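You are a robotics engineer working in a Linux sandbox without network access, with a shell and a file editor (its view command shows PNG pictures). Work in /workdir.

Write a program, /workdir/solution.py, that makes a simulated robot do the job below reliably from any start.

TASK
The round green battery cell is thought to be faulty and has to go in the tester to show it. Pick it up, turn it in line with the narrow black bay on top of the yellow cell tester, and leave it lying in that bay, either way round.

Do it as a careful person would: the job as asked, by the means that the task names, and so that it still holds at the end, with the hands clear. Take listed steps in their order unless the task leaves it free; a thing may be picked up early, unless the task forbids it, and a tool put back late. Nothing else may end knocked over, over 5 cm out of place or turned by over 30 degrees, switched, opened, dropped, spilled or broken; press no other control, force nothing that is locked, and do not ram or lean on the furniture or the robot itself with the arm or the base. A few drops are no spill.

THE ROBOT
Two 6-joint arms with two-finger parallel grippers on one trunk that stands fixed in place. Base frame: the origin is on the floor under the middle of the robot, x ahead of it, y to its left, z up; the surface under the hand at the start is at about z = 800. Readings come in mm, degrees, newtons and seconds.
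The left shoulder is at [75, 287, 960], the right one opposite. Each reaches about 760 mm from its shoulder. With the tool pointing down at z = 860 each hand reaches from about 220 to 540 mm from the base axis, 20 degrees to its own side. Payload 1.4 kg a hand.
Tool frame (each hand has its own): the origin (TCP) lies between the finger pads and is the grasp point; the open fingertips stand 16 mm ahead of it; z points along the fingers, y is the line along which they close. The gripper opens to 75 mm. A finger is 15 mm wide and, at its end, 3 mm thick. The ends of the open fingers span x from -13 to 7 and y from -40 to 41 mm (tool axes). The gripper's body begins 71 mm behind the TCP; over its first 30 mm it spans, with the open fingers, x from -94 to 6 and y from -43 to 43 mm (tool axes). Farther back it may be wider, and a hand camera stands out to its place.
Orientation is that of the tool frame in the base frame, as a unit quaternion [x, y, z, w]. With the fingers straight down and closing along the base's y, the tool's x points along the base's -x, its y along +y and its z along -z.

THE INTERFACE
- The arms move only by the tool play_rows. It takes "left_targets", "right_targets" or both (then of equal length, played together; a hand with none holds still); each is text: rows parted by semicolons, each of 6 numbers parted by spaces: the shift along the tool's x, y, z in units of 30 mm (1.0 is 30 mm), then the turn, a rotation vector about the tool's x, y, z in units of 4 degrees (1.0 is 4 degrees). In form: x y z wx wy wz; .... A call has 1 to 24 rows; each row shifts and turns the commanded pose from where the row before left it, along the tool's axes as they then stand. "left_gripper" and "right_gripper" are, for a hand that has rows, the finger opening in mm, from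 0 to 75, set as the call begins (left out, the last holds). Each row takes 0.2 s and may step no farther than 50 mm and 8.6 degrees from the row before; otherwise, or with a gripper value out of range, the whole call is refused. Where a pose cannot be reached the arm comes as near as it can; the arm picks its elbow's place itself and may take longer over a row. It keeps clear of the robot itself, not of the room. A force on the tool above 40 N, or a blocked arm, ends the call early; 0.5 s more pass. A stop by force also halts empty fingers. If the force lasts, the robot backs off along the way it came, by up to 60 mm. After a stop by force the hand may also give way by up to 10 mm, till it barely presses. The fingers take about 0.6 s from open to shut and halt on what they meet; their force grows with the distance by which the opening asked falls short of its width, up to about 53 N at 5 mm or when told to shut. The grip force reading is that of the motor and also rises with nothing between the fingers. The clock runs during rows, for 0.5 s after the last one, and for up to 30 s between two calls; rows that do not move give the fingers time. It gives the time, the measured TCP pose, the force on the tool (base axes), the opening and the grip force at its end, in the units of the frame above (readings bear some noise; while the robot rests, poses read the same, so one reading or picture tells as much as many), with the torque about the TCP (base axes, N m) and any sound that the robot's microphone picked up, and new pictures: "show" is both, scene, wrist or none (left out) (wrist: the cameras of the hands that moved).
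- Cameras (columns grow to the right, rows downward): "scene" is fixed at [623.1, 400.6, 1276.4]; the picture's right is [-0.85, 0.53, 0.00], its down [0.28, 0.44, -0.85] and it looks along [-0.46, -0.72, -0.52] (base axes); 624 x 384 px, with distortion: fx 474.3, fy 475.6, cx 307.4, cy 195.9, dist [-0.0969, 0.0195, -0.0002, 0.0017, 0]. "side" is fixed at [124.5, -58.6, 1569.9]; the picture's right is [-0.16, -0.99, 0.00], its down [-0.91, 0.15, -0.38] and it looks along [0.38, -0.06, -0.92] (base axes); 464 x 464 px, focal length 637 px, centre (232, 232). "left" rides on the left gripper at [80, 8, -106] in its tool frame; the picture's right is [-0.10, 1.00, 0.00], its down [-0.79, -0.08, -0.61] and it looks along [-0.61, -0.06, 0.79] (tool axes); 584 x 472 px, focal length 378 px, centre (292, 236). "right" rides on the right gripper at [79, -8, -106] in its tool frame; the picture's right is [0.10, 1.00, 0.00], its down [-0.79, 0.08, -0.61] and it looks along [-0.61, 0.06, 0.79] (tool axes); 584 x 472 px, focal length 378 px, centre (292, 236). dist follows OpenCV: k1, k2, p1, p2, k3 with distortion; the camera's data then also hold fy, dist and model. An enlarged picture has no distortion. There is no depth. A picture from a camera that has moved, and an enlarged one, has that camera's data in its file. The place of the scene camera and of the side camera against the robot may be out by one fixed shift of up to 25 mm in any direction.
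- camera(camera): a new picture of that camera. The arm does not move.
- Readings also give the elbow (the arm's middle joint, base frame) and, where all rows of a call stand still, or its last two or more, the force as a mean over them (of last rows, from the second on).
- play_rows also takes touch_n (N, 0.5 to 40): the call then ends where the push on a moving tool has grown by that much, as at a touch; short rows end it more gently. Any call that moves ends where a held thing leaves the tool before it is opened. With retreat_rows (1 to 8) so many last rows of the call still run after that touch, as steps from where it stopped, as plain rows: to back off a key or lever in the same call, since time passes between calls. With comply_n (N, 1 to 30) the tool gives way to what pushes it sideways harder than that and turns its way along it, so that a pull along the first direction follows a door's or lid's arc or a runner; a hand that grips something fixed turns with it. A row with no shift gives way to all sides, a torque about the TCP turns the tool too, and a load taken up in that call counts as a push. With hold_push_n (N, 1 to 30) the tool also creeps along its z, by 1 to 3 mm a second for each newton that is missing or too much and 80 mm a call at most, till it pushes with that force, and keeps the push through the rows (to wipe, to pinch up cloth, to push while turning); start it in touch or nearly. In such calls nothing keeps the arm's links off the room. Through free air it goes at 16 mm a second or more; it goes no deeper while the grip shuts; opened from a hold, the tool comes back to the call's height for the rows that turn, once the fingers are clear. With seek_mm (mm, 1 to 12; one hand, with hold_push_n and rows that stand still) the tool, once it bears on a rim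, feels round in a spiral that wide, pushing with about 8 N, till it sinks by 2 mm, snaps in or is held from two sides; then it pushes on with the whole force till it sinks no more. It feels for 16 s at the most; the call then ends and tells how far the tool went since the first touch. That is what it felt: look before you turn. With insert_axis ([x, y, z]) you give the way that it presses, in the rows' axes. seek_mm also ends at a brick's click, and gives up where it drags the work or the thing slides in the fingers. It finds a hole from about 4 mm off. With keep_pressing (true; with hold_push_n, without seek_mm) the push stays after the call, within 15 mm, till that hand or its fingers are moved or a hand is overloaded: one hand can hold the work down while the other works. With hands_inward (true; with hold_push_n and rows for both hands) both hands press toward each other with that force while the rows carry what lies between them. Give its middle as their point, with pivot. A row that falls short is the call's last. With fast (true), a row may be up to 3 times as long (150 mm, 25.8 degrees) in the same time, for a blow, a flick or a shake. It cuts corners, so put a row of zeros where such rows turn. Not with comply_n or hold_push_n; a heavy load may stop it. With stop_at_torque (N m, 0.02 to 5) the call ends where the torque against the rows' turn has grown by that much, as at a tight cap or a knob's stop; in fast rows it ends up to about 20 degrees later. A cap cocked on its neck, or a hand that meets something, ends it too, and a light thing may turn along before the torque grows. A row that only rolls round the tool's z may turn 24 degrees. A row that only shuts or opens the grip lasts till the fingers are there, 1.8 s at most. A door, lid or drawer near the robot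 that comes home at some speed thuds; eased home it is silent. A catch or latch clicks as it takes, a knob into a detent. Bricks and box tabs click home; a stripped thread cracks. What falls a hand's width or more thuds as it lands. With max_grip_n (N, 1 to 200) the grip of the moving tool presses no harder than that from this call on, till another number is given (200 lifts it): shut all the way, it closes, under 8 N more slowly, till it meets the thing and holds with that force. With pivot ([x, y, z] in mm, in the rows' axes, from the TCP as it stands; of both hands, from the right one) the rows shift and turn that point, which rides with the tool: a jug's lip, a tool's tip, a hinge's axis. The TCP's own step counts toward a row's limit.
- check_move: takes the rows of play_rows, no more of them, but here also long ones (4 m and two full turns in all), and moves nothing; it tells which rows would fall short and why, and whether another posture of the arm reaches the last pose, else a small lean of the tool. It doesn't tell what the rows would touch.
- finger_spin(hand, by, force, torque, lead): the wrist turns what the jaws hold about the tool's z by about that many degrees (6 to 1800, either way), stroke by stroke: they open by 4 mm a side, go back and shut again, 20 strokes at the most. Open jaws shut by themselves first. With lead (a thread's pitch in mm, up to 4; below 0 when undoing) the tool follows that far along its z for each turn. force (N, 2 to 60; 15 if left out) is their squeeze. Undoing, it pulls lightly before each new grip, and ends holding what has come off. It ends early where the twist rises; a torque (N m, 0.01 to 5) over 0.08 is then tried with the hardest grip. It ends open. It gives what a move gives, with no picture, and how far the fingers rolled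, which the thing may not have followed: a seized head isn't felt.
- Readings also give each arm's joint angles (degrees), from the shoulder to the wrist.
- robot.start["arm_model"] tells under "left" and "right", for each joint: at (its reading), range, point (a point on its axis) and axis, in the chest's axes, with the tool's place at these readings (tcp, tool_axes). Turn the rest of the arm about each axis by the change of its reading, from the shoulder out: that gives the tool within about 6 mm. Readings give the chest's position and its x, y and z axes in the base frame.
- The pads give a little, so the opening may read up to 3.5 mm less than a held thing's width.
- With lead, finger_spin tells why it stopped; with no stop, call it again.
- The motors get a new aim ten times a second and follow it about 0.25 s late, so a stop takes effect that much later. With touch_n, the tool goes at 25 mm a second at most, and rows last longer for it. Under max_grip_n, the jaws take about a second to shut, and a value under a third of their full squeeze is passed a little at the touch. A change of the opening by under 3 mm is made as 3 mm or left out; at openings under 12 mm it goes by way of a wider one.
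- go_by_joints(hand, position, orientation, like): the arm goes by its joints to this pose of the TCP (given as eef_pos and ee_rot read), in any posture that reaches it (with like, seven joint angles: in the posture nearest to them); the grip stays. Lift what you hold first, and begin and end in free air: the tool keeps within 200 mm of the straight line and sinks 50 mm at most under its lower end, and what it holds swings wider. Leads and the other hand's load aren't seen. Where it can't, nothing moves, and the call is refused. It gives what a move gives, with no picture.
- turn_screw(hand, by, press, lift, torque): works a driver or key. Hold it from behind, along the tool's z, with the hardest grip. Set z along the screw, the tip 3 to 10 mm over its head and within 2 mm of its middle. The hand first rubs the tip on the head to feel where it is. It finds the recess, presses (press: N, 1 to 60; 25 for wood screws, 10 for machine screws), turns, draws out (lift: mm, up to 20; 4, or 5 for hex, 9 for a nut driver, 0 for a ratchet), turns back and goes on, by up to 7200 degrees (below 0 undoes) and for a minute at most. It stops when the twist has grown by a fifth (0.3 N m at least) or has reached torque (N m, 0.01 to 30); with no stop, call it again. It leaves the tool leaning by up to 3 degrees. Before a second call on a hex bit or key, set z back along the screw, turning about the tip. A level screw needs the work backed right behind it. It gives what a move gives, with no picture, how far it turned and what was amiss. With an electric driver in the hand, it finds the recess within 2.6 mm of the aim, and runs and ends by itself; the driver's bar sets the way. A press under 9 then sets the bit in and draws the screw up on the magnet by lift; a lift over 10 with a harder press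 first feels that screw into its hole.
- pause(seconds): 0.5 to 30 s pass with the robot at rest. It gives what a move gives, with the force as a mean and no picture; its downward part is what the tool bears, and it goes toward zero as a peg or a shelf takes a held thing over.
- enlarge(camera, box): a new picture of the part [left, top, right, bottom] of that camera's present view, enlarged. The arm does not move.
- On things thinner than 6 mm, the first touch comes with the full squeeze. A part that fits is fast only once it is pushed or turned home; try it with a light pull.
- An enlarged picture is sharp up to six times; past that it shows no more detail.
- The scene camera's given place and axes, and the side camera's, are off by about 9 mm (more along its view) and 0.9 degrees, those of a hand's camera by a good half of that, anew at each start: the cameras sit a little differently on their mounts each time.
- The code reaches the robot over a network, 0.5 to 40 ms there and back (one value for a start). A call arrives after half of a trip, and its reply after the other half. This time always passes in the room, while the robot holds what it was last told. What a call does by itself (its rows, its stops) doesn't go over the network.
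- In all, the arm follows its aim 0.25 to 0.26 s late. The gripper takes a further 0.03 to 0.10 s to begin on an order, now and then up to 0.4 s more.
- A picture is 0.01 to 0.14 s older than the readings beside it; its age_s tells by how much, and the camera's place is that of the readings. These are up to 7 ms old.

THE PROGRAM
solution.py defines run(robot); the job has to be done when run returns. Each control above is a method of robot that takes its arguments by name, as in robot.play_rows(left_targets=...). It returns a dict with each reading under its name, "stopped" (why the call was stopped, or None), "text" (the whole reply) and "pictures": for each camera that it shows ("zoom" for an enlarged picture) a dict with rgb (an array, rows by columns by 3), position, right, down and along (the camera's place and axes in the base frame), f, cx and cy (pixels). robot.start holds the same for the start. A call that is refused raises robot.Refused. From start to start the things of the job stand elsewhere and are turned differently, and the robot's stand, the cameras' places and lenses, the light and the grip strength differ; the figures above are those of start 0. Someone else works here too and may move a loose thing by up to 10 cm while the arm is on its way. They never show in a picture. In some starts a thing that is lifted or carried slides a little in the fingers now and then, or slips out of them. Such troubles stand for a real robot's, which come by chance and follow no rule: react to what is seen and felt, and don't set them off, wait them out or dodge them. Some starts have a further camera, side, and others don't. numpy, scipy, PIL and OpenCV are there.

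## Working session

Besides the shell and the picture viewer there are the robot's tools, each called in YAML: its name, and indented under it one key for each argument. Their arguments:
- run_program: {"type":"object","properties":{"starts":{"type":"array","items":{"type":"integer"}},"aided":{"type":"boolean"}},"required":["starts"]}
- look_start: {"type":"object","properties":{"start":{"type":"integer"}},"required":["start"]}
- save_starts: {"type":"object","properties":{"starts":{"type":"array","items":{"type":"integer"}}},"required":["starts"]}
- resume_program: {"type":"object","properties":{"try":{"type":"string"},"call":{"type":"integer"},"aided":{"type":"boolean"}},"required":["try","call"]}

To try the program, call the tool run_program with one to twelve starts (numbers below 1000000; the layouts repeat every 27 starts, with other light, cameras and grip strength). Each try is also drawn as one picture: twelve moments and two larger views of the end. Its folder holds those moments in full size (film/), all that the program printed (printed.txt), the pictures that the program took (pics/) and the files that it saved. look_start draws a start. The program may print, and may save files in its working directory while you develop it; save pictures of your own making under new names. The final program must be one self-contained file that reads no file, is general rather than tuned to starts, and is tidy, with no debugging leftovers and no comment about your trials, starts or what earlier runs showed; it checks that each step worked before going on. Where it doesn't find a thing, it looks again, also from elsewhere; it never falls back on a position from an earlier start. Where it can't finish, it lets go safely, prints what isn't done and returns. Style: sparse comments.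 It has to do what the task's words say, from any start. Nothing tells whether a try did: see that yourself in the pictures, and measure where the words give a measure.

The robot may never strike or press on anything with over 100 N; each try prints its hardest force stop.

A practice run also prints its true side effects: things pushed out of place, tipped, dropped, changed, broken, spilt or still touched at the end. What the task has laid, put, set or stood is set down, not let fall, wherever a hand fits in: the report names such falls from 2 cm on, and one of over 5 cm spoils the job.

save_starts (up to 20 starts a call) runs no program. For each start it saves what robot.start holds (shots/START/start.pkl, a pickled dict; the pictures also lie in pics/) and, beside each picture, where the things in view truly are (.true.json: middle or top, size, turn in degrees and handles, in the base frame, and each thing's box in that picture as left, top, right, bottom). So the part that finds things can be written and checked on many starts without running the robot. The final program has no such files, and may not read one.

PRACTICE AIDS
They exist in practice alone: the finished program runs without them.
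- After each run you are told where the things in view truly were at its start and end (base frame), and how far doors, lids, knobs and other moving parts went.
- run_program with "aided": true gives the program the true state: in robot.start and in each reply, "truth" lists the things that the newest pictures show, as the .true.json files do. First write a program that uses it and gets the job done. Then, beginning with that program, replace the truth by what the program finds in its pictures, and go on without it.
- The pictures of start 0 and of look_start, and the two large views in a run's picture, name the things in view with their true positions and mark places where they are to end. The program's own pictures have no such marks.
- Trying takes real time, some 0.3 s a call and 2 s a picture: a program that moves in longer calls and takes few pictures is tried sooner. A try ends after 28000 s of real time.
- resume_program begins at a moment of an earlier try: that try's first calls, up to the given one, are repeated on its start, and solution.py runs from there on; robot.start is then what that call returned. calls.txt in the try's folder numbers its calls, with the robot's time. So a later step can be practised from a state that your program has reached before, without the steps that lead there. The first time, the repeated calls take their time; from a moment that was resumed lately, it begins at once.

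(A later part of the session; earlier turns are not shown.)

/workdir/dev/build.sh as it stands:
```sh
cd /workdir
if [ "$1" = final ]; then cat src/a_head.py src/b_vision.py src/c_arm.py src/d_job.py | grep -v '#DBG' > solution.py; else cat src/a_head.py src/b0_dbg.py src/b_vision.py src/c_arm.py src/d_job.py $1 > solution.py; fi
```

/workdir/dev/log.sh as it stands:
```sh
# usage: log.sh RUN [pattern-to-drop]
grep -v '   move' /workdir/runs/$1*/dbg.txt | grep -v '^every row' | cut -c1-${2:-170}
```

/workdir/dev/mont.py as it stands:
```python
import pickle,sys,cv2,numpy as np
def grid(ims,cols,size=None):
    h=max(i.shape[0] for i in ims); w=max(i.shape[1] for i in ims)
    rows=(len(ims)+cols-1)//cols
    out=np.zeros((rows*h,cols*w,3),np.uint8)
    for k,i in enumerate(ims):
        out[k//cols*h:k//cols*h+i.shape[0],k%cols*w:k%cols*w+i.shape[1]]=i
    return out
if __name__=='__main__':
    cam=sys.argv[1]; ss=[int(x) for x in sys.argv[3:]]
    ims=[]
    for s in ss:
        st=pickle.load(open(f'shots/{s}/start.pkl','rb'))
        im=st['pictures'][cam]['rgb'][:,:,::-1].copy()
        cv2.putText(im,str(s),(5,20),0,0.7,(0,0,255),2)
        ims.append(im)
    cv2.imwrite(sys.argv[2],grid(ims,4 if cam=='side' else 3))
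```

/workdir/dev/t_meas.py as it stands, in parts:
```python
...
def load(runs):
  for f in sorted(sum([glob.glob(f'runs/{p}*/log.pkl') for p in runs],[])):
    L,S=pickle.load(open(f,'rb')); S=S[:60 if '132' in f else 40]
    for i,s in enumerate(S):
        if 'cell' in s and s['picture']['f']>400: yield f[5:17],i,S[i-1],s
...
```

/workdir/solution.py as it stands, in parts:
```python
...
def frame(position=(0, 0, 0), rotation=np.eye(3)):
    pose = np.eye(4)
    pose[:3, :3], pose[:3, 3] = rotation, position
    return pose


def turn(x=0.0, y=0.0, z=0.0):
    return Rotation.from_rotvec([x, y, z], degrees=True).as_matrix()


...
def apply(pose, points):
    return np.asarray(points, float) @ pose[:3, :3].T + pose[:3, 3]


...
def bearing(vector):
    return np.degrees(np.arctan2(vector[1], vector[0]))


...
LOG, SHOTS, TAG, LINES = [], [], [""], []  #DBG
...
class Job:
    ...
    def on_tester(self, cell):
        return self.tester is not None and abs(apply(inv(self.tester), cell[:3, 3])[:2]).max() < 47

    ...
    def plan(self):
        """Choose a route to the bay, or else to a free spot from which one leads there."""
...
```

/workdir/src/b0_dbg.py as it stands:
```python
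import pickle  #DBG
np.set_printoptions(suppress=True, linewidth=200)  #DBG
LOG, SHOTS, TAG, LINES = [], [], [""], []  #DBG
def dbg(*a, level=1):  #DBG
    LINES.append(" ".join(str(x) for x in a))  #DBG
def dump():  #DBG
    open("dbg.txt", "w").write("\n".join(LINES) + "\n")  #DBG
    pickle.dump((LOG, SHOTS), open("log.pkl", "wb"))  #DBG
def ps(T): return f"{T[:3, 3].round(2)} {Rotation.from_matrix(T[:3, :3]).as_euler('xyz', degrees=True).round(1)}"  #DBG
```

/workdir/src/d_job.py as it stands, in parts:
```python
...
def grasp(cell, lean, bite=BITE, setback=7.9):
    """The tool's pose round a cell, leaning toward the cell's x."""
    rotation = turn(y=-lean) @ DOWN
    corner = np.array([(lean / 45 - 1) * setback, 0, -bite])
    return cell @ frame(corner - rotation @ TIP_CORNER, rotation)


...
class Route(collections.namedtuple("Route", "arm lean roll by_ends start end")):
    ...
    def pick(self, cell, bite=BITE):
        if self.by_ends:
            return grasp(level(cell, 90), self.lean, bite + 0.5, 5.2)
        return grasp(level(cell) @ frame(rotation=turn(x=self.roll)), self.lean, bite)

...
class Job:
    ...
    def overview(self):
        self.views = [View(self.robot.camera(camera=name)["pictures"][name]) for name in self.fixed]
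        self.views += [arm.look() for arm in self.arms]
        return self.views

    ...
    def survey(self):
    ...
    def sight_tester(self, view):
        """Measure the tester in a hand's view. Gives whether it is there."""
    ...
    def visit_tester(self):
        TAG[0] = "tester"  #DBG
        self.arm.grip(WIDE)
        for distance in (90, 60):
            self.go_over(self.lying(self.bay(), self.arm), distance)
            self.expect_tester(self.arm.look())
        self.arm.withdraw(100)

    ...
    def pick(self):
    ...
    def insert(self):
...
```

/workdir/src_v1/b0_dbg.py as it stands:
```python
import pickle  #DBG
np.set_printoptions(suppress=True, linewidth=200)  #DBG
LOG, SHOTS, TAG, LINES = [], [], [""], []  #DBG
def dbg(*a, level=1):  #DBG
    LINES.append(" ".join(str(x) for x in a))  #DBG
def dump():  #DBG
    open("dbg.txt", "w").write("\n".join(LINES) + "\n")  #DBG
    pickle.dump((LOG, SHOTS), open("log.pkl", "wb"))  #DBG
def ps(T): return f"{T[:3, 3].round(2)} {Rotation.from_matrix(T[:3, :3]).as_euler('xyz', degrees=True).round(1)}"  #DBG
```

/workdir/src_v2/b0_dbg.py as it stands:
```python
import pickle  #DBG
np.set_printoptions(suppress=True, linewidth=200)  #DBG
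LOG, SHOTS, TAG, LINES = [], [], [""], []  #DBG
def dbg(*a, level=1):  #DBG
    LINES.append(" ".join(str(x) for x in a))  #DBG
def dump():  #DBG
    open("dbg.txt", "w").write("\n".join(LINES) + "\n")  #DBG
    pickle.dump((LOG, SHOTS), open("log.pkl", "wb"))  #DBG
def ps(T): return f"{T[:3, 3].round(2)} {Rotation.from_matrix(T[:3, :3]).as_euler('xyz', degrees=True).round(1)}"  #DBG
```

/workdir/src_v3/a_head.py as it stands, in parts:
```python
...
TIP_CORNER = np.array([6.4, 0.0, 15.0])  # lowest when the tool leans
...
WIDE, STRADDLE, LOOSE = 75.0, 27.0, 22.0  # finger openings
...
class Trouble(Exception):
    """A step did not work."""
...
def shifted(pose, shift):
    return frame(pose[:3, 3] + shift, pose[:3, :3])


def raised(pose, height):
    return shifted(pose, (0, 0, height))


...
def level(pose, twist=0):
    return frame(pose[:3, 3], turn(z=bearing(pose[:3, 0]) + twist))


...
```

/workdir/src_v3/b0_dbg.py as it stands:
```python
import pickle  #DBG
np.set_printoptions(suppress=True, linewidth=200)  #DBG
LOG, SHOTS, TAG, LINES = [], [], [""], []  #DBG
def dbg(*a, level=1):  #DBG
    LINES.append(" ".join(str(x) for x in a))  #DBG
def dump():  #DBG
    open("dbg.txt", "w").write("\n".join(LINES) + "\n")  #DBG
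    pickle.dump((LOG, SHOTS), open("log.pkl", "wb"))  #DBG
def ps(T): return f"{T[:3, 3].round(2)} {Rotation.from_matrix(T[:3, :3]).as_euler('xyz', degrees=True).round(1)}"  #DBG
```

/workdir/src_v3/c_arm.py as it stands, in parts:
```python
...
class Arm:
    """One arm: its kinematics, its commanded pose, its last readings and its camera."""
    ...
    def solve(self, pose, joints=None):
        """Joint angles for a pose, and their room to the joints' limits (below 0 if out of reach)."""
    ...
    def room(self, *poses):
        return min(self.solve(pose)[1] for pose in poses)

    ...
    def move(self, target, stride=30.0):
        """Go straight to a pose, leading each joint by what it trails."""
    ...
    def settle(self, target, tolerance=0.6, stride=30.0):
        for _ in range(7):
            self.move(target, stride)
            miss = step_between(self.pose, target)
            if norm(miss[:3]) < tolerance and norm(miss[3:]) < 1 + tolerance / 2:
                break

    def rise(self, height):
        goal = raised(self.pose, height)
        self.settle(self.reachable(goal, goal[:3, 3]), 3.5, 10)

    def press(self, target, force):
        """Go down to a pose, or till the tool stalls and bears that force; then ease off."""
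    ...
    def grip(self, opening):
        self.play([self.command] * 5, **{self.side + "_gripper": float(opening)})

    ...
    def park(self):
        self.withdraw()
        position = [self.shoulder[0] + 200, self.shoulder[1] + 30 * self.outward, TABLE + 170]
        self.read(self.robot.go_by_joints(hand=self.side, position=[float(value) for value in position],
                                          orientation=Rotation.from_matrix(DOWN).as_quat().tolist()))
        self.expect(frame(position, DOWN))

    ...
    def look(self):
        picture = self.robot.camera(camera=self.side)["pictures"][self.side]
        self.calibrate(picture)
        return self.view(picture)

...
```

```bash
cd /workdir && sh dev/log.sh 026_start4777 150 | head -12; sh dev/log.sh 019_start112 150 | head -8; sh dev/log.sh 024_start112 150 | head -8; cat dev/shots.py; cat dev/overt.py | head -40
```

```text
fingers left [-2.05  2.48  2.27  0.12  0.09  0.16] 0.77
fingers right [-4.8   0.76  2.99 -0.36  0.45  0.17] 0.94
survey tester [462.98 -89.12 822.  ] [0. 0. 0.] cell [314.7  -53.35 807.1 ] [  0.    0.  117.3]
plan True right (5, 0, False) [314.7  -53.35 807.1 ] [  0.    0.  117.3] [462.98 -65.02 829.1 ] [0. 0. 0.]
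tester [480.89 -47.87 844.06] [ 6.4 -6.8 -2.5] 0.99 331
tester [462.35 -56.38 826.05] [ 4.9 -2.9 -2.3] 0.99 341
   fits [((-1, True), 0.82, 62), ((-1, False), 1.0, 76), ((1, True), 1.0, 76), ((1, False), 1.0, 76)] 0.0
cell [306.52 -27.55 812.81] [ -0.5  -4.3 115.4] 1.0 0.4
refined (5, 0, False) [306.52 -27.55 812.81] [  0.    0.  115.4] [462.83 -32.98 834.81] [ 0.   0.  -2.3]
OFFSET [-157.34   -2.14   -7.08] [  4.4  -1.3 117.4]
OFFSET [-157.34   -2.14   -7.08] [  4.4  -1.3 117.4]
miss [-37.1   4.4  85.2] [ 29.5   4.4 -88.1   0.5  -0.1  -1.3]
fingers left [-1.73 -0.05  3.43  0.06  0.18 -0.27] 0.98
fingers right [ 0.96 -2.1   3.8   0.21 -0.09  0.26] 0.94
survey tester [501.75 -38.42 822.  ] [0. 0. 0.] cell [404.79 -54.76 807.1 ] [  0.    0.  122.9]
plan True right (15, 0, False) [404.79 -54.76 807.1 ] [  0.    0.  122.9] [501.75 -14.32 829.1 ] [0. 0. 0.]
tester [574.22 -26.53 843.53] [-15.2 -10.   -2.8] 0.4 121
TROUBLE the tester is not where it was
survey tester [501.76 -39.41 822.  ] [0. 0. 0.] cell [391.2  -51.51 807.1 ] [  0.    0.  122.7]
plan True right (15, 0, False) [391.2  -51.51 807.1 ] [  0.    0.  122.7] [501.76 -15.31 829.1 ] [0. 0. 0.]
fingers left [-1.73 -0.05  3.43  0.06  0.18 -0.27] 0.98
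fingers right [ 0.96 -2.1   3.8   0.21 -0.09  0.26] 0.94
survey tester [501.75 -38.42 822.  ] [0. 0. 0.] cell [404.79 -54.76 807.1 ] [  0.    0.  122.9]
INJECT tester [33. 16.  0.]
plan True left (25, 0, False) [404.79 -54.76 807.1 ] [  0.    0.  -57.1] [540.97   1.08 829.1 ] [  0.    0.  -15.2]
tester [512.35 -63.84 824.94] [-1.   0.   2.1] 1.0 249
tester [510.32 -62.7  825.34] [-1.1 -0.4  2. ] 1.0 317
   fits [((-1, True), 1.0, 76), ((-1, False), 1.0, 76), ((1, True), 0.99, 75), ((1, False), 1.0, 76)] 0.0
import sys,pickle,cv2,numpy as np; sys.path[:0]=['/workdir/dev']
from mont import grid
L,S=pickle.load(open(sys.argv[1]+'/log.pkl','rb'))
idx=[int(x) for x in sys.argv[2:]] or range(len(S))
ims=[]
for i in idx:
    s=S[i]; im=s['picture']['rgb'][:,:,::-1].copy(); cv2.putText(im,f"{i} {s['tag']}",(5,20),0,.7,(0,0,255),2); ims.append(im)
g=grid(ims,3 if len(ims)<=9 else 4 if len(ims)<=16 else 6)
if g.shape[1]>1900: g=cv2.resize(g,None,fx=1900/g.shape[1],fy=1900/g.shape[1],interpolation=cv2.INTER_AREA)
cv2.imwrite('/workdir/dev/m1.png',g); print(len(S),[s['tag'] for s in S])
import sys,pickle,cv2,numpy as np; sys.path[:0]=['/workdir','/workdir/dev']
from over import *
ims=[]
for a in sys.argv[1:]:
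    name,idx=a.split(':'); L,S=pickle.load(open(f'/workdir/runs/{name}/log.pkl','rb'))
    T=[i for i,s in enumerate(S) if 'tester' in s]
    for k in map(int,idx.split(',')):
        s=S[T[k]]; v=mk(s)
        f=fit_outline(v,v.yellow,v.is_green,tester_outline,s['tester'],[1e-3]*6,(2,))
        ims.append(draw(v,f"{name[4:]} {T[k]} {s['tag']} {f.share:.2f}",.8))
save(ims)
```

```bash
cd /workdir && cat dev/t_plan.py; python - <<'E'
import json,pickle
for s in range(27):
    th=json.load(open(f'/workdir/shots/{s}/pics/000_side.true.json'))['things']+json.load(open(f'/workdir/shots/{s}/pics/000_scene.true.json'))['things']
    bay=[t for t in th if t['name']=='tester bay'][0]['top']
    st=pickle.load(open(f'/workdir/shots/{s}/start.pkl','rb'))
    print(s,th[0]['centre'][:2],th[0]['yaw'],bay[:2],[round(v) for v in st['left_eef_pos']],[round(v) for v in st['right_eef_pos']])
E
```

```text
import sys,pickle,time; sys.path[:0]=['/workdir','/workdir/dev']
from solution import *
class R:
    def check_move(self,**k): return dict(text='ok')
for s in [int(a) for a in sys.argv[1:]] or range(27):
    r=R(); r.start=pickle.load(open(f'/workdir/shots/{s}/start.pkl','rb')); t=time.time()
    j=Job(r); views=list(j.views); j.overview=lambda: views; j.survey(); j.plan(); print(s,LINES[-1],round(time.time()-t,1))
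0 [451.0, -184.0] -108.0 [459.0, -7.0] [262, 79, 992] [312, -241, 990]
1 [383.0, -97.0] -110.0 [441.0, 34.0] [304, 138, 1019] [290, -164, 1020]
2 [317.0, -117.0] -8.0 [459.0, -2.0] [261, 86, 1020] [279, -182, 1024]
3 [232.0, 71.0] -122.0 [357.0, 84.0] [307, 248, 990] [270, -30, 991]
4 [401.0, -71.0] 123.0 [509.0, -35.0] [260, 84, 990] [290, -166, 991]
5 [365.0, -100.0] -177.0 [459.0, -40.0] [268, 57, 991] [292, -159, 991]
6 [332.0, -172.0] -40.0 [459.0, -12.0] [271, 40, 991] [269, -197, 1035]
7 [265.0, -156.0] -51.0 [338.0, 34.0] [262, 76, 991] [321, -229, 990]
8 [371.0, -38.0] 178.0 [509.0, 84.0] [242, 125, 1033] [267, -69, 994]
9 [373.0, -77.0] 164.0 [444.0, 84.0] [313, 117, 991] [312, -119, 990]
10 [607.0, 9.0] 64.0 [638.0, 134.0] [302, 140, 991] [278, -438, 1018]
11 [261.0, -73.0] 145.0 [353.0, 84.0] [314, 108, 991] [262, -80, 990]
12 [281.0, 74.0] 108.0 [381.0, 84.0] [316, 237, 1020] [264, -70, 990]
13 [316.0, -76.0] 72.0 [460.0, 16.0] [309, 124, 991] [294, -157, 1030]
14 [365.0, -59.0] 52.0 [360.0, 84.0] [302, 140, 991] [314, -109, 991]
15 [422.0, -86.0] 147.0 [509.0, -76.0] [264, 72, 991] [333, -211, 990]
16 [300.0, -123.0] -174.0 [399.0, -16.0] [270, 42, 991] [308, -245, 990]
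17 [284.0, -80.0] 47.0 [399.0, 84.0] [306, 136, 991] [298, -145, 990]
18 [321.0, 87.0] 99.0 [511.0, 84.0] [315, 237, 990] [270, -43, 991]
19 [404.0, -91.0] -160.0 [440.0, 34.0] [263, 72, 991] [309, -122, 991]
20 [395.0, -117.0] 35.0 [534.0, 34.0] [261, 86, 990] [291, -161, 990]
21 [212.0, 39.0] 81.0 [418.0, 84.0] [308, 247, 990] [260, -82, 1011]
22 [301.0, 0.0] -164.0 [420.0, 134.0] [308, 248, 990] [268, -43, 991]
23 [222.0, -94.0] -148.0 [459.0, -28.0] [268, 52, 992] [294, -154, 990]
24 [357.0, -89.0] 38.0 [384.0, 84.0] [316, 109, 991] [312, -117, 990]
25 [311.0, -52.0] 117.0 [459.0, -53.0] [264, 74, 1026] [321, -229, 991]
26 [386.0, 114.0] 92.0 [460.0, 63.0] [335, 208, 991] [268, -48, 990]
```

```bash
cd /workdir && cat > dev/t_cover.py <<'E'
import sys,pickle,time,json; sys.path[:0]=['/workdir','/workdir/dev']
from solution import *
class R:
    def check_move(self,**k): return dict(text='ok')
rng=np.random.default_rng(int(sys.argv[1])); spin=float(sys.argv[2]); N=int(sys.argv[3])
def truth(s):
    th=json.load(open(f'/workdir/shots/{s}/pics/000_side.true.json'))['things']+json.load(open(f'/workdir/shots/{s}/pics/000_scene.true.json'))['things']
    return th[0]['centre'],[t for t in th if t['name']=='tester bay'][0]['top']
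jobs={}; out=collections.Counter()
for k in range(N):
    s=int(rng.integers(27))
    if s not in jobs:
        r=R(); r.start=pickle.load(open(f'/workdir/shots/{s}/start.pkl','rb')); j=jobs[s]=Job(r); j.overview=(lambda v: lambda: v)(list(j.views))
    j=jobs[s]; c,b=truth(s); j.route=None
    off=lambda: turn(z=rng.uniform(0,360))@(rng.uniform(0,100),0,0)
    while True:
        j.tester=frame(np.array(b)-(0,24.1,0)+off()*(spin>0),turn(z=rng.uniform(-spin,spin)))
        j.cell=frame(np.array(c)+off(),turn(z=rng.uniform(0,360)))
        ends=apply(inv(j.tester)@j.cell,[(-25,0,0),(0,0,0),(25,0,0)])
        if abs(ends[:,:2]).max(axis=1).min()>60 and j.cell[0,3]>205 and j.tester[0,3]>250: break
    t=time.time(); j.plan(); ok='True' in LINES[-1][:10]; final=j.on_tester(j.route.end)
    kind='none' if not ok else 'direct' if final else 'ferry'; out[kind]+=1
    if kind!='direct' or j.route.lean>35: print(kind,s,'tester',j.tester[:2,3].round(),round(bearing(j.tester[:3,0])),'cell',j.cell[:2,3].round(),round(bearing(j.cell[:3,0])),j.arm.side,j.route[1:4],round(time.time()-t,1),flush=True)
print(out)
E
(OMP_NUM_THREADS=1 timeout 560 python dev/t_cover.py 1 0 120 > /tmp/c1.txt &  OMP_NUM_THREADS=1 timeout 560 python dev/t_cover.py 2 60 90 > /tmp/c2.txt; wait); cat /tmp/c1.txt; echo; cat /tmp/c2.txt
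```

```text
none 10 tester [638. 110.] 0 cell [683.  -5.] -75 left (45, 10, False) 42.5
ferry 10 tester [638. 110.] 0 cell [622. -21.] -112 left (40, 0, True) 5.4
ferry 10 tester [638. 110.] 0 cell [626. -72.] 104 right (35, 0, True) 5.6
Counter({'direct': 117, 'ferry': 2, 'none': 1})

direct 0 tester [540. -83.] -53 cell [ 465. -130.] -83 left (40, 0, False) 1.1
direct 10 tester [634.  91.] 6 cell [604.  19.] 1 left (40, 0, False) 1.5
none 15 tester [603. -99.] -39 cell [ 448. -130.] 21 left (45, -10, False) 16.9
none 10 tester [686.  39.] 48 cell [534.  63.] 111 right (45, 0, False) 18.6
direct 10 tester [557.  55.] 17 cell [577. -11.] -175 right (40, 10, False) 1.5
Counter({'direct': 88, 'none': 2})
```

```bash
cd /workdir && cat > /tmp/twist.py <<'E'


_run = run
def run(robot):
    rng = np.random.default_rng(int(np.asarray(robot.start["pictures"]["scene"]["rgb"]).sum()))
    job = Job(robot)
    job.survey()
    for arm in job.arms:
        arm.park(); arm.grip(STRADDLE)
    job.plan(); job.visit_tester(); arm = job.arm
    options = []
    for flip, lean, spin in itertools.product((90, -90), (0, 10, 20), (-140, -100, -65, -35, 35, 65, 100, 140)):
        g = grasp(level(job.tester @ frame((-2, 24.1, 7)), flip), lean, 3, 5)
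        c = job.tester[:3, 3]; R = turn(z=spin)
        e = frame(c - R @ c, R) @ g
        if arm.room(g, raised(g, 60), e, raised(e, 60)) > 5 and abs(arm.solve(e)[0][5] - arm.solve(g)[0][5]) < 170: options.append((flip, lean, spin))
    flip, lean, spin = options[rng.integers(len(options))]
    G = lambda: grasp(level(job.tester @ frame((-2, 24.1, 7)), flip), lean, 3, 5)
    for h in (60, 30, 15):
        arm.settle(raised(G(), h), 1.5, 15); job.sight_tester(arm.look())
    arm.settle(G(), 1, 10); arm.grip(0)
    print("twist", flip, lean, spin, arm.opening)
    g, c = arm.pose, job.tester[:3, 3]
    for k in np.linspace(0, 1, 6):
        R = turn(z=spin * k); arm.move(raised(frame(c - R @ c, R) @ g, 6), 10)
    arm.press(raised(arm.pose, -8), 3); arm.grip(WIDE); arm.rise(40); arm.park()
    init = Job.__init__
    def new_init(self, robot):
        init(self, robot); self.arms = job.arms; self.overview()
    Job.__init__ = new_init
    dbg("---- twisted")
    _run(robot)
E
sh dev/build.sh /tmp/twist.py
```

```text
(no output)
```

run_program:
  starts: [119,125,109,110,130]

```text
start 119: the program ran to its end; ended at 130 s after 121 calls; force stops 0; side effects: cell tester was pushed out of place; picture: runs/027_start119/film.png
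truly, at the start (base frame, mm): rechargeable cell middle [261.0, -73.0, 807.0], turned 145.0 degrees; tester bay top [353.0, 84.0, 822.0], turned 0.0 degrees; tester spring contact middle [328.0, 84.0, 829.0], slid to -0.0 (shut 0.0, open 4.0); cell tester middle [353.0, 60.0, 817.0], turned 0.0 degrees; load test button middle [380.0, 40.0, 825.0], slid to -0.0 (shut 0.0, open 3.0); rechargeable cell middle [233.0, -150.0, 807.0], turned -90.0 degrees; parts scale tare button middle [489.0, 205.0, 819.0], slid to -0.0 (shut 0.0, open 2.0); direction pad middle [527.0, -148.0, 806.0], turned -90.0 degrees; compartment divider middle [539.0, -193.0, 821.0], turned -90.0 degrees; parts scale middle [575.0, 260.0, 809.0], turned -90.0 degrees; direction pad middle [544.0, -174.0, 806.0], turned -65.0 degrees; flex film bag middle [559.0, -218.0, 841.0], its own corners [[534.0, -181.0, 842.0], [538.0, -258.0, 837.0], [577.0, -248.0, 842.0], [586.0, -184.0, 841.0]], 100% lying open; flex film bag middle [566.0, -227.0, 840.0], its own corners [[531.0, -176.0, 841.0], [534.0, -273.0, 835.0], [598.0, -276.0, 841.0], [602.0, -183.0, 837.0]], 100% lying open; battery cover middle [584.0, -201.0, 805.0], turned -91.0 degrees; organiser lid middle [587.0, -253.0, 849.0], turned to -0.0 degrees (shut 0.0, open 185.0); battery pack middle [602.0, -190.0, 805.0], turned -89.0 degrees
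truly, at the end (base frame, mm): rechargeable cell middle [333.0, 67.0, 829.0], turned 64.0 degrees; tester bay top [331.0, 67.0, 822.0], turned 64.0 degrees; tester spring contact middle [320.0, 43.0, 829.0], slid to 1.4 (shut 0.0, open 4.0); load test button middle [383.0, 73.0, 825.0], slid to -0.0 (shut 0.0, open 3.0); cell tester middle [353.0, 57.0, 817.0], turned 64.0 degrees; parts scale tare button middle [489.0, 205.0, 819.0], slid to -0.0 (shut 0.0, open 2.0); rechargeable cell middle [233.0, -150.0, 807.0], turned -90.0 degrees; compartment divider middle [539.0, -309.0, 821.0], turned -90.0 degrees; large two-key contact pad middle [533.0, -338.0, 806.0], turned -90.0 degrees; direction pad middle [527.0, -148.0, 806.0], turned -90.0 degrees; wide four-key contact pad middle [545.0, -340.0, 803.0], turned -90.0 degrees; parts scale middle [575.0, 260.0, 809.0], turned -90.0 degrees; round four-way contact pad middle [548.0, -293.0, 803.0], turned -90.0 degrees; diamond four-key contact pad middle [551.0, -347.0, 805.0], turned -90.0 degrees; glossy ribbed trigger middle [580.0, -293.0, 834.0], turned -90.0 degrees; round button middle [580.0, -295.0, 825.0], turned -90.0 degrees
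truly, parts that move: tester spring contact slides from 0 (shut) to 4 (open) mm: -0 at the start, -0 to 1.4 on the way, 1.4 at the end; load test button slides from 0 (shut) to 3 (open) mm: -0 at the start, -0 to -0 on the way, -0 at the end; parts scale tare button slides from 0 (shut) to 2 (open) mm: -0 at the start, -0 to -0 on the way, -0 at the end; organiser lid turns from 0 (shut) to 185 (open) degrees: -0 at the start, -0 to -0 on the way, -0 at the end
twist -90 0 65 63.5
The green cell lies in the tester's bay.

start 125: the program ran to its end; ended at 142 s after 141 calls; force stops 0; side effects: cell tester was pushed out of place; picture: runs/027_start125/film.png
truly, at the start (base frame, mm): rechargeable cell middle [284.0, -80.0, 807.0], turned 47.0 degrees; tester bay top [399.0, 84.0, 822.0], turned 0.0 degrees; tester spring contact middle [374.0, 84.0, 829.0], slid to -0.0 (shut 0.0, open 4.0); rechargeable cell middle [279.0, -150.0, 807.0], turned -90.0 degrees; cell tester middle [399.0, 60.0, 817.0], turned 0.0 degrees; load test button middle [426.0, 40.0, 825.0], slid to -0.0 (shut 0.0, open 3.0); parts scale tare button middle [489.0, 205.0, 819.0], slid to -0.0 (shut 0.0, open 2.0); direction pad middle [527.0, -148.0, 806.0], turned -90.0 degrees; compartment divider middle [539.0, -193.0, 821.0], turned -90.0 degrees; direction pad middle [544.0, -174.0, 806.0], turned -65.0 degrees; flex film bag middle [559.0, -218.0, 841.0], its own corners [[534.0, -181.0, 842.0], [538.0, -258.0, 837.0], [577.0, -248.0, 842.0], [586.0, -184.0, 841.0]], 100% lying open; flex film bag middle [566.0, -227.0, 840.0], its own corners [[531.0, -176.0, 841.0], [534.0, -273.0, 835.0], [598.0, -276.0, 841.0], [602.0, -183.0, 837.0]], 100%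 lying open; organiser lid middle [587.0, -253.0, 849.0], turned to -0.0 degrees (shut 0.0, open 185.0); battery cover middle [584.0, -201.0, 805.0], turned -91.0 degrees; compartment divider middle [539.0, -309.0, 821.0], turned -90.0 degrees; parts scale middle [575.0, 260.0, 809.0], turned -90.0 degrees
truly, at the end (base frame, mm): rechargeable cell middle [414.0, 80.0, 829.0], turned 146.0 degrees; tester bay top [413.0, 80.0, 822.0], turned -34.0 degrees; tester spring contact middle [391.0, 95.0, 829.0], slid to 1.4 (shut 0.0, open 4.0); load test button middle [411.0, 28.0, 825.0], slid to -0.0 (shut 0.0, open 3.0); cell tester middle [400.0, 60.0, 817.0], turned -34.0 degrees; parts scale tare button middle [489.0, 205.0, 819.0], slid to -0.0 (shut 0.0, open 2.0); rechargeable cell middle [279.0, -150.0, 807.0], turned -90.0 degrees; parts scale middle [575.0, 260.0, 809.0], turned -90.0 degrees; direction pad middle [527.0, -148.0, 806.0], turned -90.0 degrees; direction pad middle [544.0, -174.0, 806.0], turned -65.0 degrees; compartment divider middle [539.0, -309.0, 821.0], turned -90.0 degrees; large two-key contact pad middle [533.0, -338.0, 806.0], turned -90.0 degrees; compartment divider middle [539.0, -193.0, 821.0], turned -90.0 degrees; wide four-key contact pad middle [545.0, -340.0, 803.0], turned -90.0 degrees; round four-way contact pad middle [548.0, -293.0, 803.0], turned -90.0 degrees; diamond four-key contact pad middle [551.0, -347.0, 805.0], turned -90.0 degrees
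truly, parts that move: tester spring contact slides from 0 (shut) to 4 (open) mm: -0 at the start, -0 to 1.5 on the way, 1.4 at the end; load test button slides from 0 (shut) to 3 (open) mm: -0 at the start, -0 to -0 on the way, -0 at the end; parts scale tare button slides from 0 (shut) to 2 (open) mm: -0 at the start, -0 to -0 on the way, -0 at the end; organiser lid turns from 0 (shut) to 185 (open) degrees: -0 at the start, -0 to -0 on the way, -0 at the end
twist -90 0 -35 63.7
The green cell lies in the tester's bay.

start 109: the program ran to its end; ended at 167 s after 165 calls; force stops 0; side effects: cell tester was pushed out of place; picture: runs/027_start109/film.png
truly, at the start (base frame, mm): rechargeable cell middle [383.0, -97.0, 807.0], turned -110.0 degrees; tester bay top [441.0, 34.0, 822.0], turned 0.0 degrees; rechargeable cell middle [321.0, -200.0, 807.0], turned -90.0 degrees; tester spring contact middle [416.0, 34.0, 829.0], slid to -0.0 (shut 0.0, open 4.0); cell tester middle [441.0, 10.0, 817.0], turned 0.0 degrees; load test button middle [468.0, -10.0, 825.0], slid to -0.0 (shut 0.0, open 3.0); parts scale tare button middle [539.0, 155.0, 819.0], slid to -0.0 (shut 0.0, open 2.0); direction pad middle [577.0, -198.0, 806.0], turned -90.0 degrees; compartment divider middle [589.0, -243.0, 821.0], turned -90.0 degrees; direction pad middle [594.0, -224.0, 806.0], turned -65.0 degrees; flex film bag middle [609.0, -268.0, 841.0], its own corners [[584.0, -231.0, 842.0], [588.0, -308.0, 837.0], [627.0, -298.0, 842.0], [636.0, -234.0, 841.0]], 100% lying open; parts scale middle [625.0, 210.0, 809.0], turned -90.0 degrees; flex film bag middle [616.0, -277.0, 840.0], its own corners [[581.0, -226.0, 841.0], [584.0, -323.0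, 835.0], [648.0, -326.0, 841.0], [651.0, -233.0, 837.0]], 100% lying open; compartment divider middle [589.0, -359.0, 821.0], turned -90.0 degrees; organiser lid middle [637.0, -303.0, 849.0], turned to -0.0 degrees (shut 0.0, open 185.0); battery cover middle [634.0, -251.0, 805.0], turned -91.0 degrees
truly, at the end (base frame, mm): rechargeable cell middle [456.0, 33.0, 829.0], turned -35.0 degrees; tester bay top [454.0, 32.0, 822.0], turned -35.0 degrees; tester spring contact middle [432.0, 47.0, 829.0], slid to 1.4 (shut 0.0, open 4.0); load test button middle [452.0, -20.0, 825.0], slid to -0.0 (shut 0.0, open 3.0); cell tester middle [441.0, 12.0, 817.0], turned -35.0 degrees; parts scale tare button middle [539.0, 155.0, 819.0], slid to -0.0 (shut 0.0, open 2.0); rechargeable cell middle [321.0, -200.0, 807.0], turned -90.0 degrees; parts scale middle [625.0, 210.0, 809.0], turned -90.0 degrees; direction pad middle [577.0, -198.0, 806.0], turned -90.0 degrees; direction pad middle [594.0, -224.0, 806.0], turned -65.0 degrees; compartment divider middle [589.0, -243.0, 821.0], turned -90.0 degrees; flex film bag middle [609.0, -268.0, 841.0], its own corners [[584.0, -231.0, 842.0], [588.0, -308.0, 837.0], [627.0, -298.0, 842.0], [636.0, -234.0, 841.0]], 100% lying open; battery cover middle [634.0, -251.0, 805.0], turned -91.0 degrees; flex film bag middle [616.0, -277.0, 840.0], its own corners [[581.0, -226.0, 841.0], [584.0, -323.0, 835.0], [648.0, -326.0, 841.0], [651.0, -233.0, 837.0]], 100% lying open; battery pack middle [652.0, -240.0, 805.0], turned -89.0 degrees; rechargeable cell middle [764.0, -140.0, 807.0], turned -63.0 degrees
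truly, parts that move: tester spring contact slides from 0 (shut) to 4 (open) mm: -0 at the start, -0 to 1.4 on the way, 1.4 at the end; load test button slides from 0 (shut) to 3 (open) mm: -0 at the start, -0 to -0 on the way, -0 at the end; parts scale tare button slides from 0 (shut) to 2 (open) mm: -0 at the start, -0 to -0 on the way, -0 at the end; organiser lid turns from 0 (shut) to 185 (open) degrees: -0 at the start, -0 to -0 on the way, -0 at the end
twist 90 20 -35 63.0
The green cell lies in the tester's bay.

start 110: the program ran to its end; ended at 160 s after 154 calls; force stops 0; side effects: cell tester was pushed out of place; picture: runs/027_start110/film.png
truly, at the start (base frame, mm): rechargeable cell middle [317.0, -117.0, 807.0], turned -8.0 degrees; tester bay top [459.0, -2.0, 822.0], turned 0.0 degrees; rechargeable cell middle [340.0, -236.0, 807.0], turned -90.0 degrees; tester spring contact middle [435.0, -2.0, 829.0], slid to -0.0 (shut 0.0, open 4.0); cell tester middle [460.0, -26.0, 817.0], turned 0.0 degrees; load test button middle [487.0, -46.0, 825.0], slid to -0.0 (shut 0.0, open 3.0); direction pad middle [527.0, -148.0, 806.0], turned -90.0 degrees; compartment divider middle [539.0, -193.0, 821.0], turned -90.0 degrees; parts scale tare button middle [489.0, 205.0, 819.0], slid to -0.0 (shut 0.0, open 2.0); flex film bag middle [559.0, -218.0, 841.0], its own corners [[534.0, -181.0, 842.0], [538.0, -258.0, 837.0], [577.0, -248.0, 842.0], [586.0, -184.0, 841.0]], 100% lying open; direction pad middle [544.0, -174.0, 806.0], turned -65.0 degrees; flex film bag middle [566.0, -227.0, 840.0], its own corners [[531.0, -176.0, 841.0], [534.0, -273.0, 835.0], [598.0, -276.0, 841.0], [602.0, -183.0, 837.0]],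 100% lying open; compartment divider middle [539.0, -309.0, 821.0], turned -90.0 degrees; organiser lid middle [587.0, -253.0, 849.0], turned to -0.0 degrees (shut 0.0, open 185.0); round four-way contact pad middle [548.0, -293.0, 803.0], turned -90.0 degrees; battery cover middle [584.0, -201.0, 805.0], turned -91.0 degrees
truly, at the end (base frame, mm): rechargeable cell middle [442.0, -17.0, 829.0], turned -115.0 degrees; tester bay top [441.0, -18.0, 822.0], turned 65.0 degrees; tester spring contact middle [430.0, -41.0, 829.0], slid to 1.4 (shut 0.0, open 4.0); load test button middle [493.0, -12.0, 825.0], slid to -0.0 (shut 0.0, open 3.0); cell tester middle [463.0, -28.0, 817.0], turned 65.0 degrees; rechargeable cell middle [340.0, -236.0, 807.0], turned -90.0 degrees; direction pad middle [527.0, -148.0, 806.0], turned -90.0 degrees; parts scale tare button middle [489.0, 205.0, 819.0], slid to -0.0 (shut 0.0, open 2.0); direction pad middle [544.0, -174.0, 806.0], turned -65.0 degrees; compartment divider middle [539.0, -193.0, 821.0], turned -90.0 degrees; flex film bag middle [559.0, -218.0, 841.0], its own corners [[534.0, -181.0, 842.0], [538.0, -258.0, 837.0], [577.0, -248.0, 842.0], [586.0, -184.0, 841.0]], 100% lying open; flex film bag middle [566.0, -227.0, 840.0], its own corners [[531.0, -176.0, 841.0], [534.0, -273.0, 835.0], [598.0, -276.0, 841.0], [602.0, -183.0, 837.0]], 100% lying open; battery cover middle [584.0, -201.0, 805.0], turned -91.0 degrees; battery pack middle [602.0, -190.0, 805.0], turned -89.0 degrees; light guide middle [611.0, -212.0, 808.0], turned -90.0 degrees; mini screwdriver middle [637.0, -197.0, 805.0], turned -90.0 degrees
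truly, parts that move: tester spring contact slides from 0 (shut) to 4 (open) mm: -0 at the start, -0 to 1.4 on the way, 1.4 at the end; load test button slides from 0 (shut) to 3 (open) mm: -0 at the start, -0 to -0 on the way, -0 at the end; parts scale tare button slides from 0 (shut) to 2 (open) mm: -0 at the start, -0 to -0 on the way, -0 at the end; organiser lid turns from 0 (shut) to 185 (open) degrees: -0 at the start, -0 to -0 on the way, -0 at the end; controller direction pad slides from 0 (shut) to 2 (open) mm: -0 at the start, -0 to -0 on the way, -0 at the end
twist -90 20 65 63.6
The green cell lies in the tester's bay.

start 130: the program ran to its end; ended at 118 s after 112 calls; force stops 0; side effects: cell tester was pushed out of place; picture: runs/027_start130/film.png
truly, at the start (base frame, mm): rechargeable cell middle [301.0, 0.0, 807.0], turned -164.0 degrees; tester bay top [420.0, 134.0, 822.0], turned 0.0 degrees; rechargeable cell middle [300.0, -100.0, 807.0], turned -90.0 degrees; tester spring contact middle [395.0, 134.0, 829.0], slid to -0.0 (shut 0.0, open 4.0); cell tester middle [420.0, 110.0, 817.0], turned 0.0 degrees; load test button middle [447.0, 90.0, 825.0], slid to -0.0 (shut 0.0, open 3.0); parts scale tare button middle [489.0, 255.0, 819.0], slid to -0.0 (shut 0.0, open 2.0); direction pad middle [527.0, -98.0, 806.0], turned -90.0 degrees; compartment divider middle [539.0, -143.0, 821.0], turned -90.0 degrees; direction pad middle [544.0, -124.0, 806.0], turned -65.0 degrees; flex film bag middle [559.0, -168.0, 841.0], its own corners [[534.0, -131.0, 842.0], [538.0, -208.0, 837.0], [577.0, -198.0, 842.0], [586.0, -134.0, 841.0]], 100% lying open; flex film bag middle [566.0, -177.0, 840.0],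 its own corners [[531.0, -126.0, 841.0], [534.0, -223.0, 835.0], [598.0, -226.0, 841.0], [602.0, -133.0, 837.0]], 100% lying open; compartment divider middle [539.0, -259.0, 821.0], turned -90.0 degrees; organiser lid middle [587.0, -203.0, 849.0], turned to -0.0 degrees (shut 0.0, open 185.0); battery cover middle [584.0, -151.0, 805.0], turned -91.0 degrees; round four-way contact pad middle [548.0, -243.0, 803.0], turned -90.0 degrees
truly, at the end (base frame, mm): rechargeable cell middle [436.0, 129.0, 829.0], turned 145.0 degrees; tester bay top [434.0, 129.0, 822.0], turned -35.0 degrees; tester spring contact middle [413.0, 144.0, 829.0], slid to 1.4 (shut 0.0, open 4.0); load test button middle [431.0, 77.0, 825.0], slid to -0.0 (shut 0.0, open 3.0); cell tester middle [421.0, 109.0, 817.0], turned -35.0 degrees; parts scale tare button middle [489.0, 255.0, 819.0], slid to -0.0 (shut 0.0, open 2.0); parts scale middle [575.0, 310.0, 809.0], turned -90.0 degrees; direction pad middle [527.0, -98.0, 806.0], turned -90.0 degrees; rechargeable cell middle [300.0, -100.0, 807.0], turned -90.0 degrees; direction pad middle [544.0, -124.0, 806.0], turned -65.0 degrees; compartment divider middle [539.0, -143.0, 821.0], turned -90.0 degrees; large two-key contact pad middle [533.0, -288.0, 806.0], turned -90.0 degrees; compartment divider middle [539.0, -259.0, 821.0], turned -90.0 degrees; flex film bag middle [559.0, -168.0, 841.0], its own corners [[534.0, -131.0, 842.0], [538.0, -208.0, 837.0], [577.0, -198.0, 842.0], [586.0, -134.0, 841.0]], 100% lying open; wide four-key contact pad middle [545.0, -290.0, 803.0], turned -90.0 degrees; diamond four-key contact pad middle [551.0, -297.0, 805.0], turned -90.0 degrees
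truly, parts that move: tester spring contact slides from 0 (shut) to 4 (open) mm: -0 at the start, -0 to 1.5 on the way, 1.4 at the end; load test button slides from 0 (shut) to 3 (open) mm: -0 at the start, -0 to -0 on the way, -0 at the end; parts scale tare button slides from 0 (shut) to 2 (open) mm: -0 at the start, -0 to -0 on the way, -0 at the end; organiser lid turns from 0 (shut) to 185 (open) degrees: -0 at the start, -0 to -0 on the way, -0 at the end; controller direction pad slides from 0 (shut) to 2 (open) mm: -0 at the start, -0 to -0 on the way, -0 at the end
twist -90 10 -35 63.3
The green cell lies in the tester's bay.
```

```bash
cd /workdir && cat > /tmp/rare.py <<'E'


_run = run
def run(robot):
    global spot_cells
    rng = np.random.default_rng(int(np.asarray(robot.start["pictures"]["scene"]["rgb"]).sum()))
    x = robot.start["right_eef_pos"][0]
    mode = "nocell" if round(robot.start["left_eef_pos"][1] / 10) == 14 and abs(x - 290) < 3 else "guard" if abs(robot.start["right_eef_pos"][1] + 182) < 3 else "slide"
    state = dict(done=False, job=None, n=0)
    init = Job.__init__
    def new_init(self, robot):
        init(self, robot); state["job"] = self
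    Job.__init__ = new_init
    if mode == "slide":
        grip = Arm.grip
        def new_grip(self, opening):
            job = state["job"]
            if opening == 0 and job.held is not None and not state["done"]:
                state["done"] = True
                dx, pitch, dz = rng.uniform(3, 9) * rng.choice([-1, 1]), rng.uniform(-14, 14), rng.uniform(-1.5, 1.5)
                cell = level(job.cell); tip = apply(self.pose, TIP_CORNER * (0, 0, 1)); R = turn(*(pitch * cell[:3, 1]))
                self.settle(shifted(frame(tip - R @ tip, R) @ self.pose, dx * cell[:3, 0] + (0, 0, dz)), 0.8, 10)
                print("slide", round(dx, 1), round(pitch), round(dz, 1))
            grip(self, opening)
        Arm.grip = new_grip
    if mode == "guard":
        verify, clamped = Job.verify, Job.is_clamped
        def new_verify(self):
            verify(self)
            if not state["done"]:
                state["done"] = True; state["n"] = 1
                raise Trouble("injected")
        def new_clamped(self):
            if state["n"] == 1:
                state["n"] = 0; state["skip"] = True; self.pick(); self.insert()
            return clamped(self)
        Job.verify, Job.is_clamped = new_verify, new_clamped
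    if mode == "nocell":
        spot_cells = lambda *a: []
        attempt = Job.attempt
        def new_attempt(self):
            state["n"] += 1
            if state["n"] > 2: raise Trouble("the green cell is not to be seen")
            return attempt(self)
        Job.attempt = new_attempt
    print("MODE", mode)
    _run(robot)
E
sh dev/build.sh /tmp/rare.py
```

```text
(no output)
```

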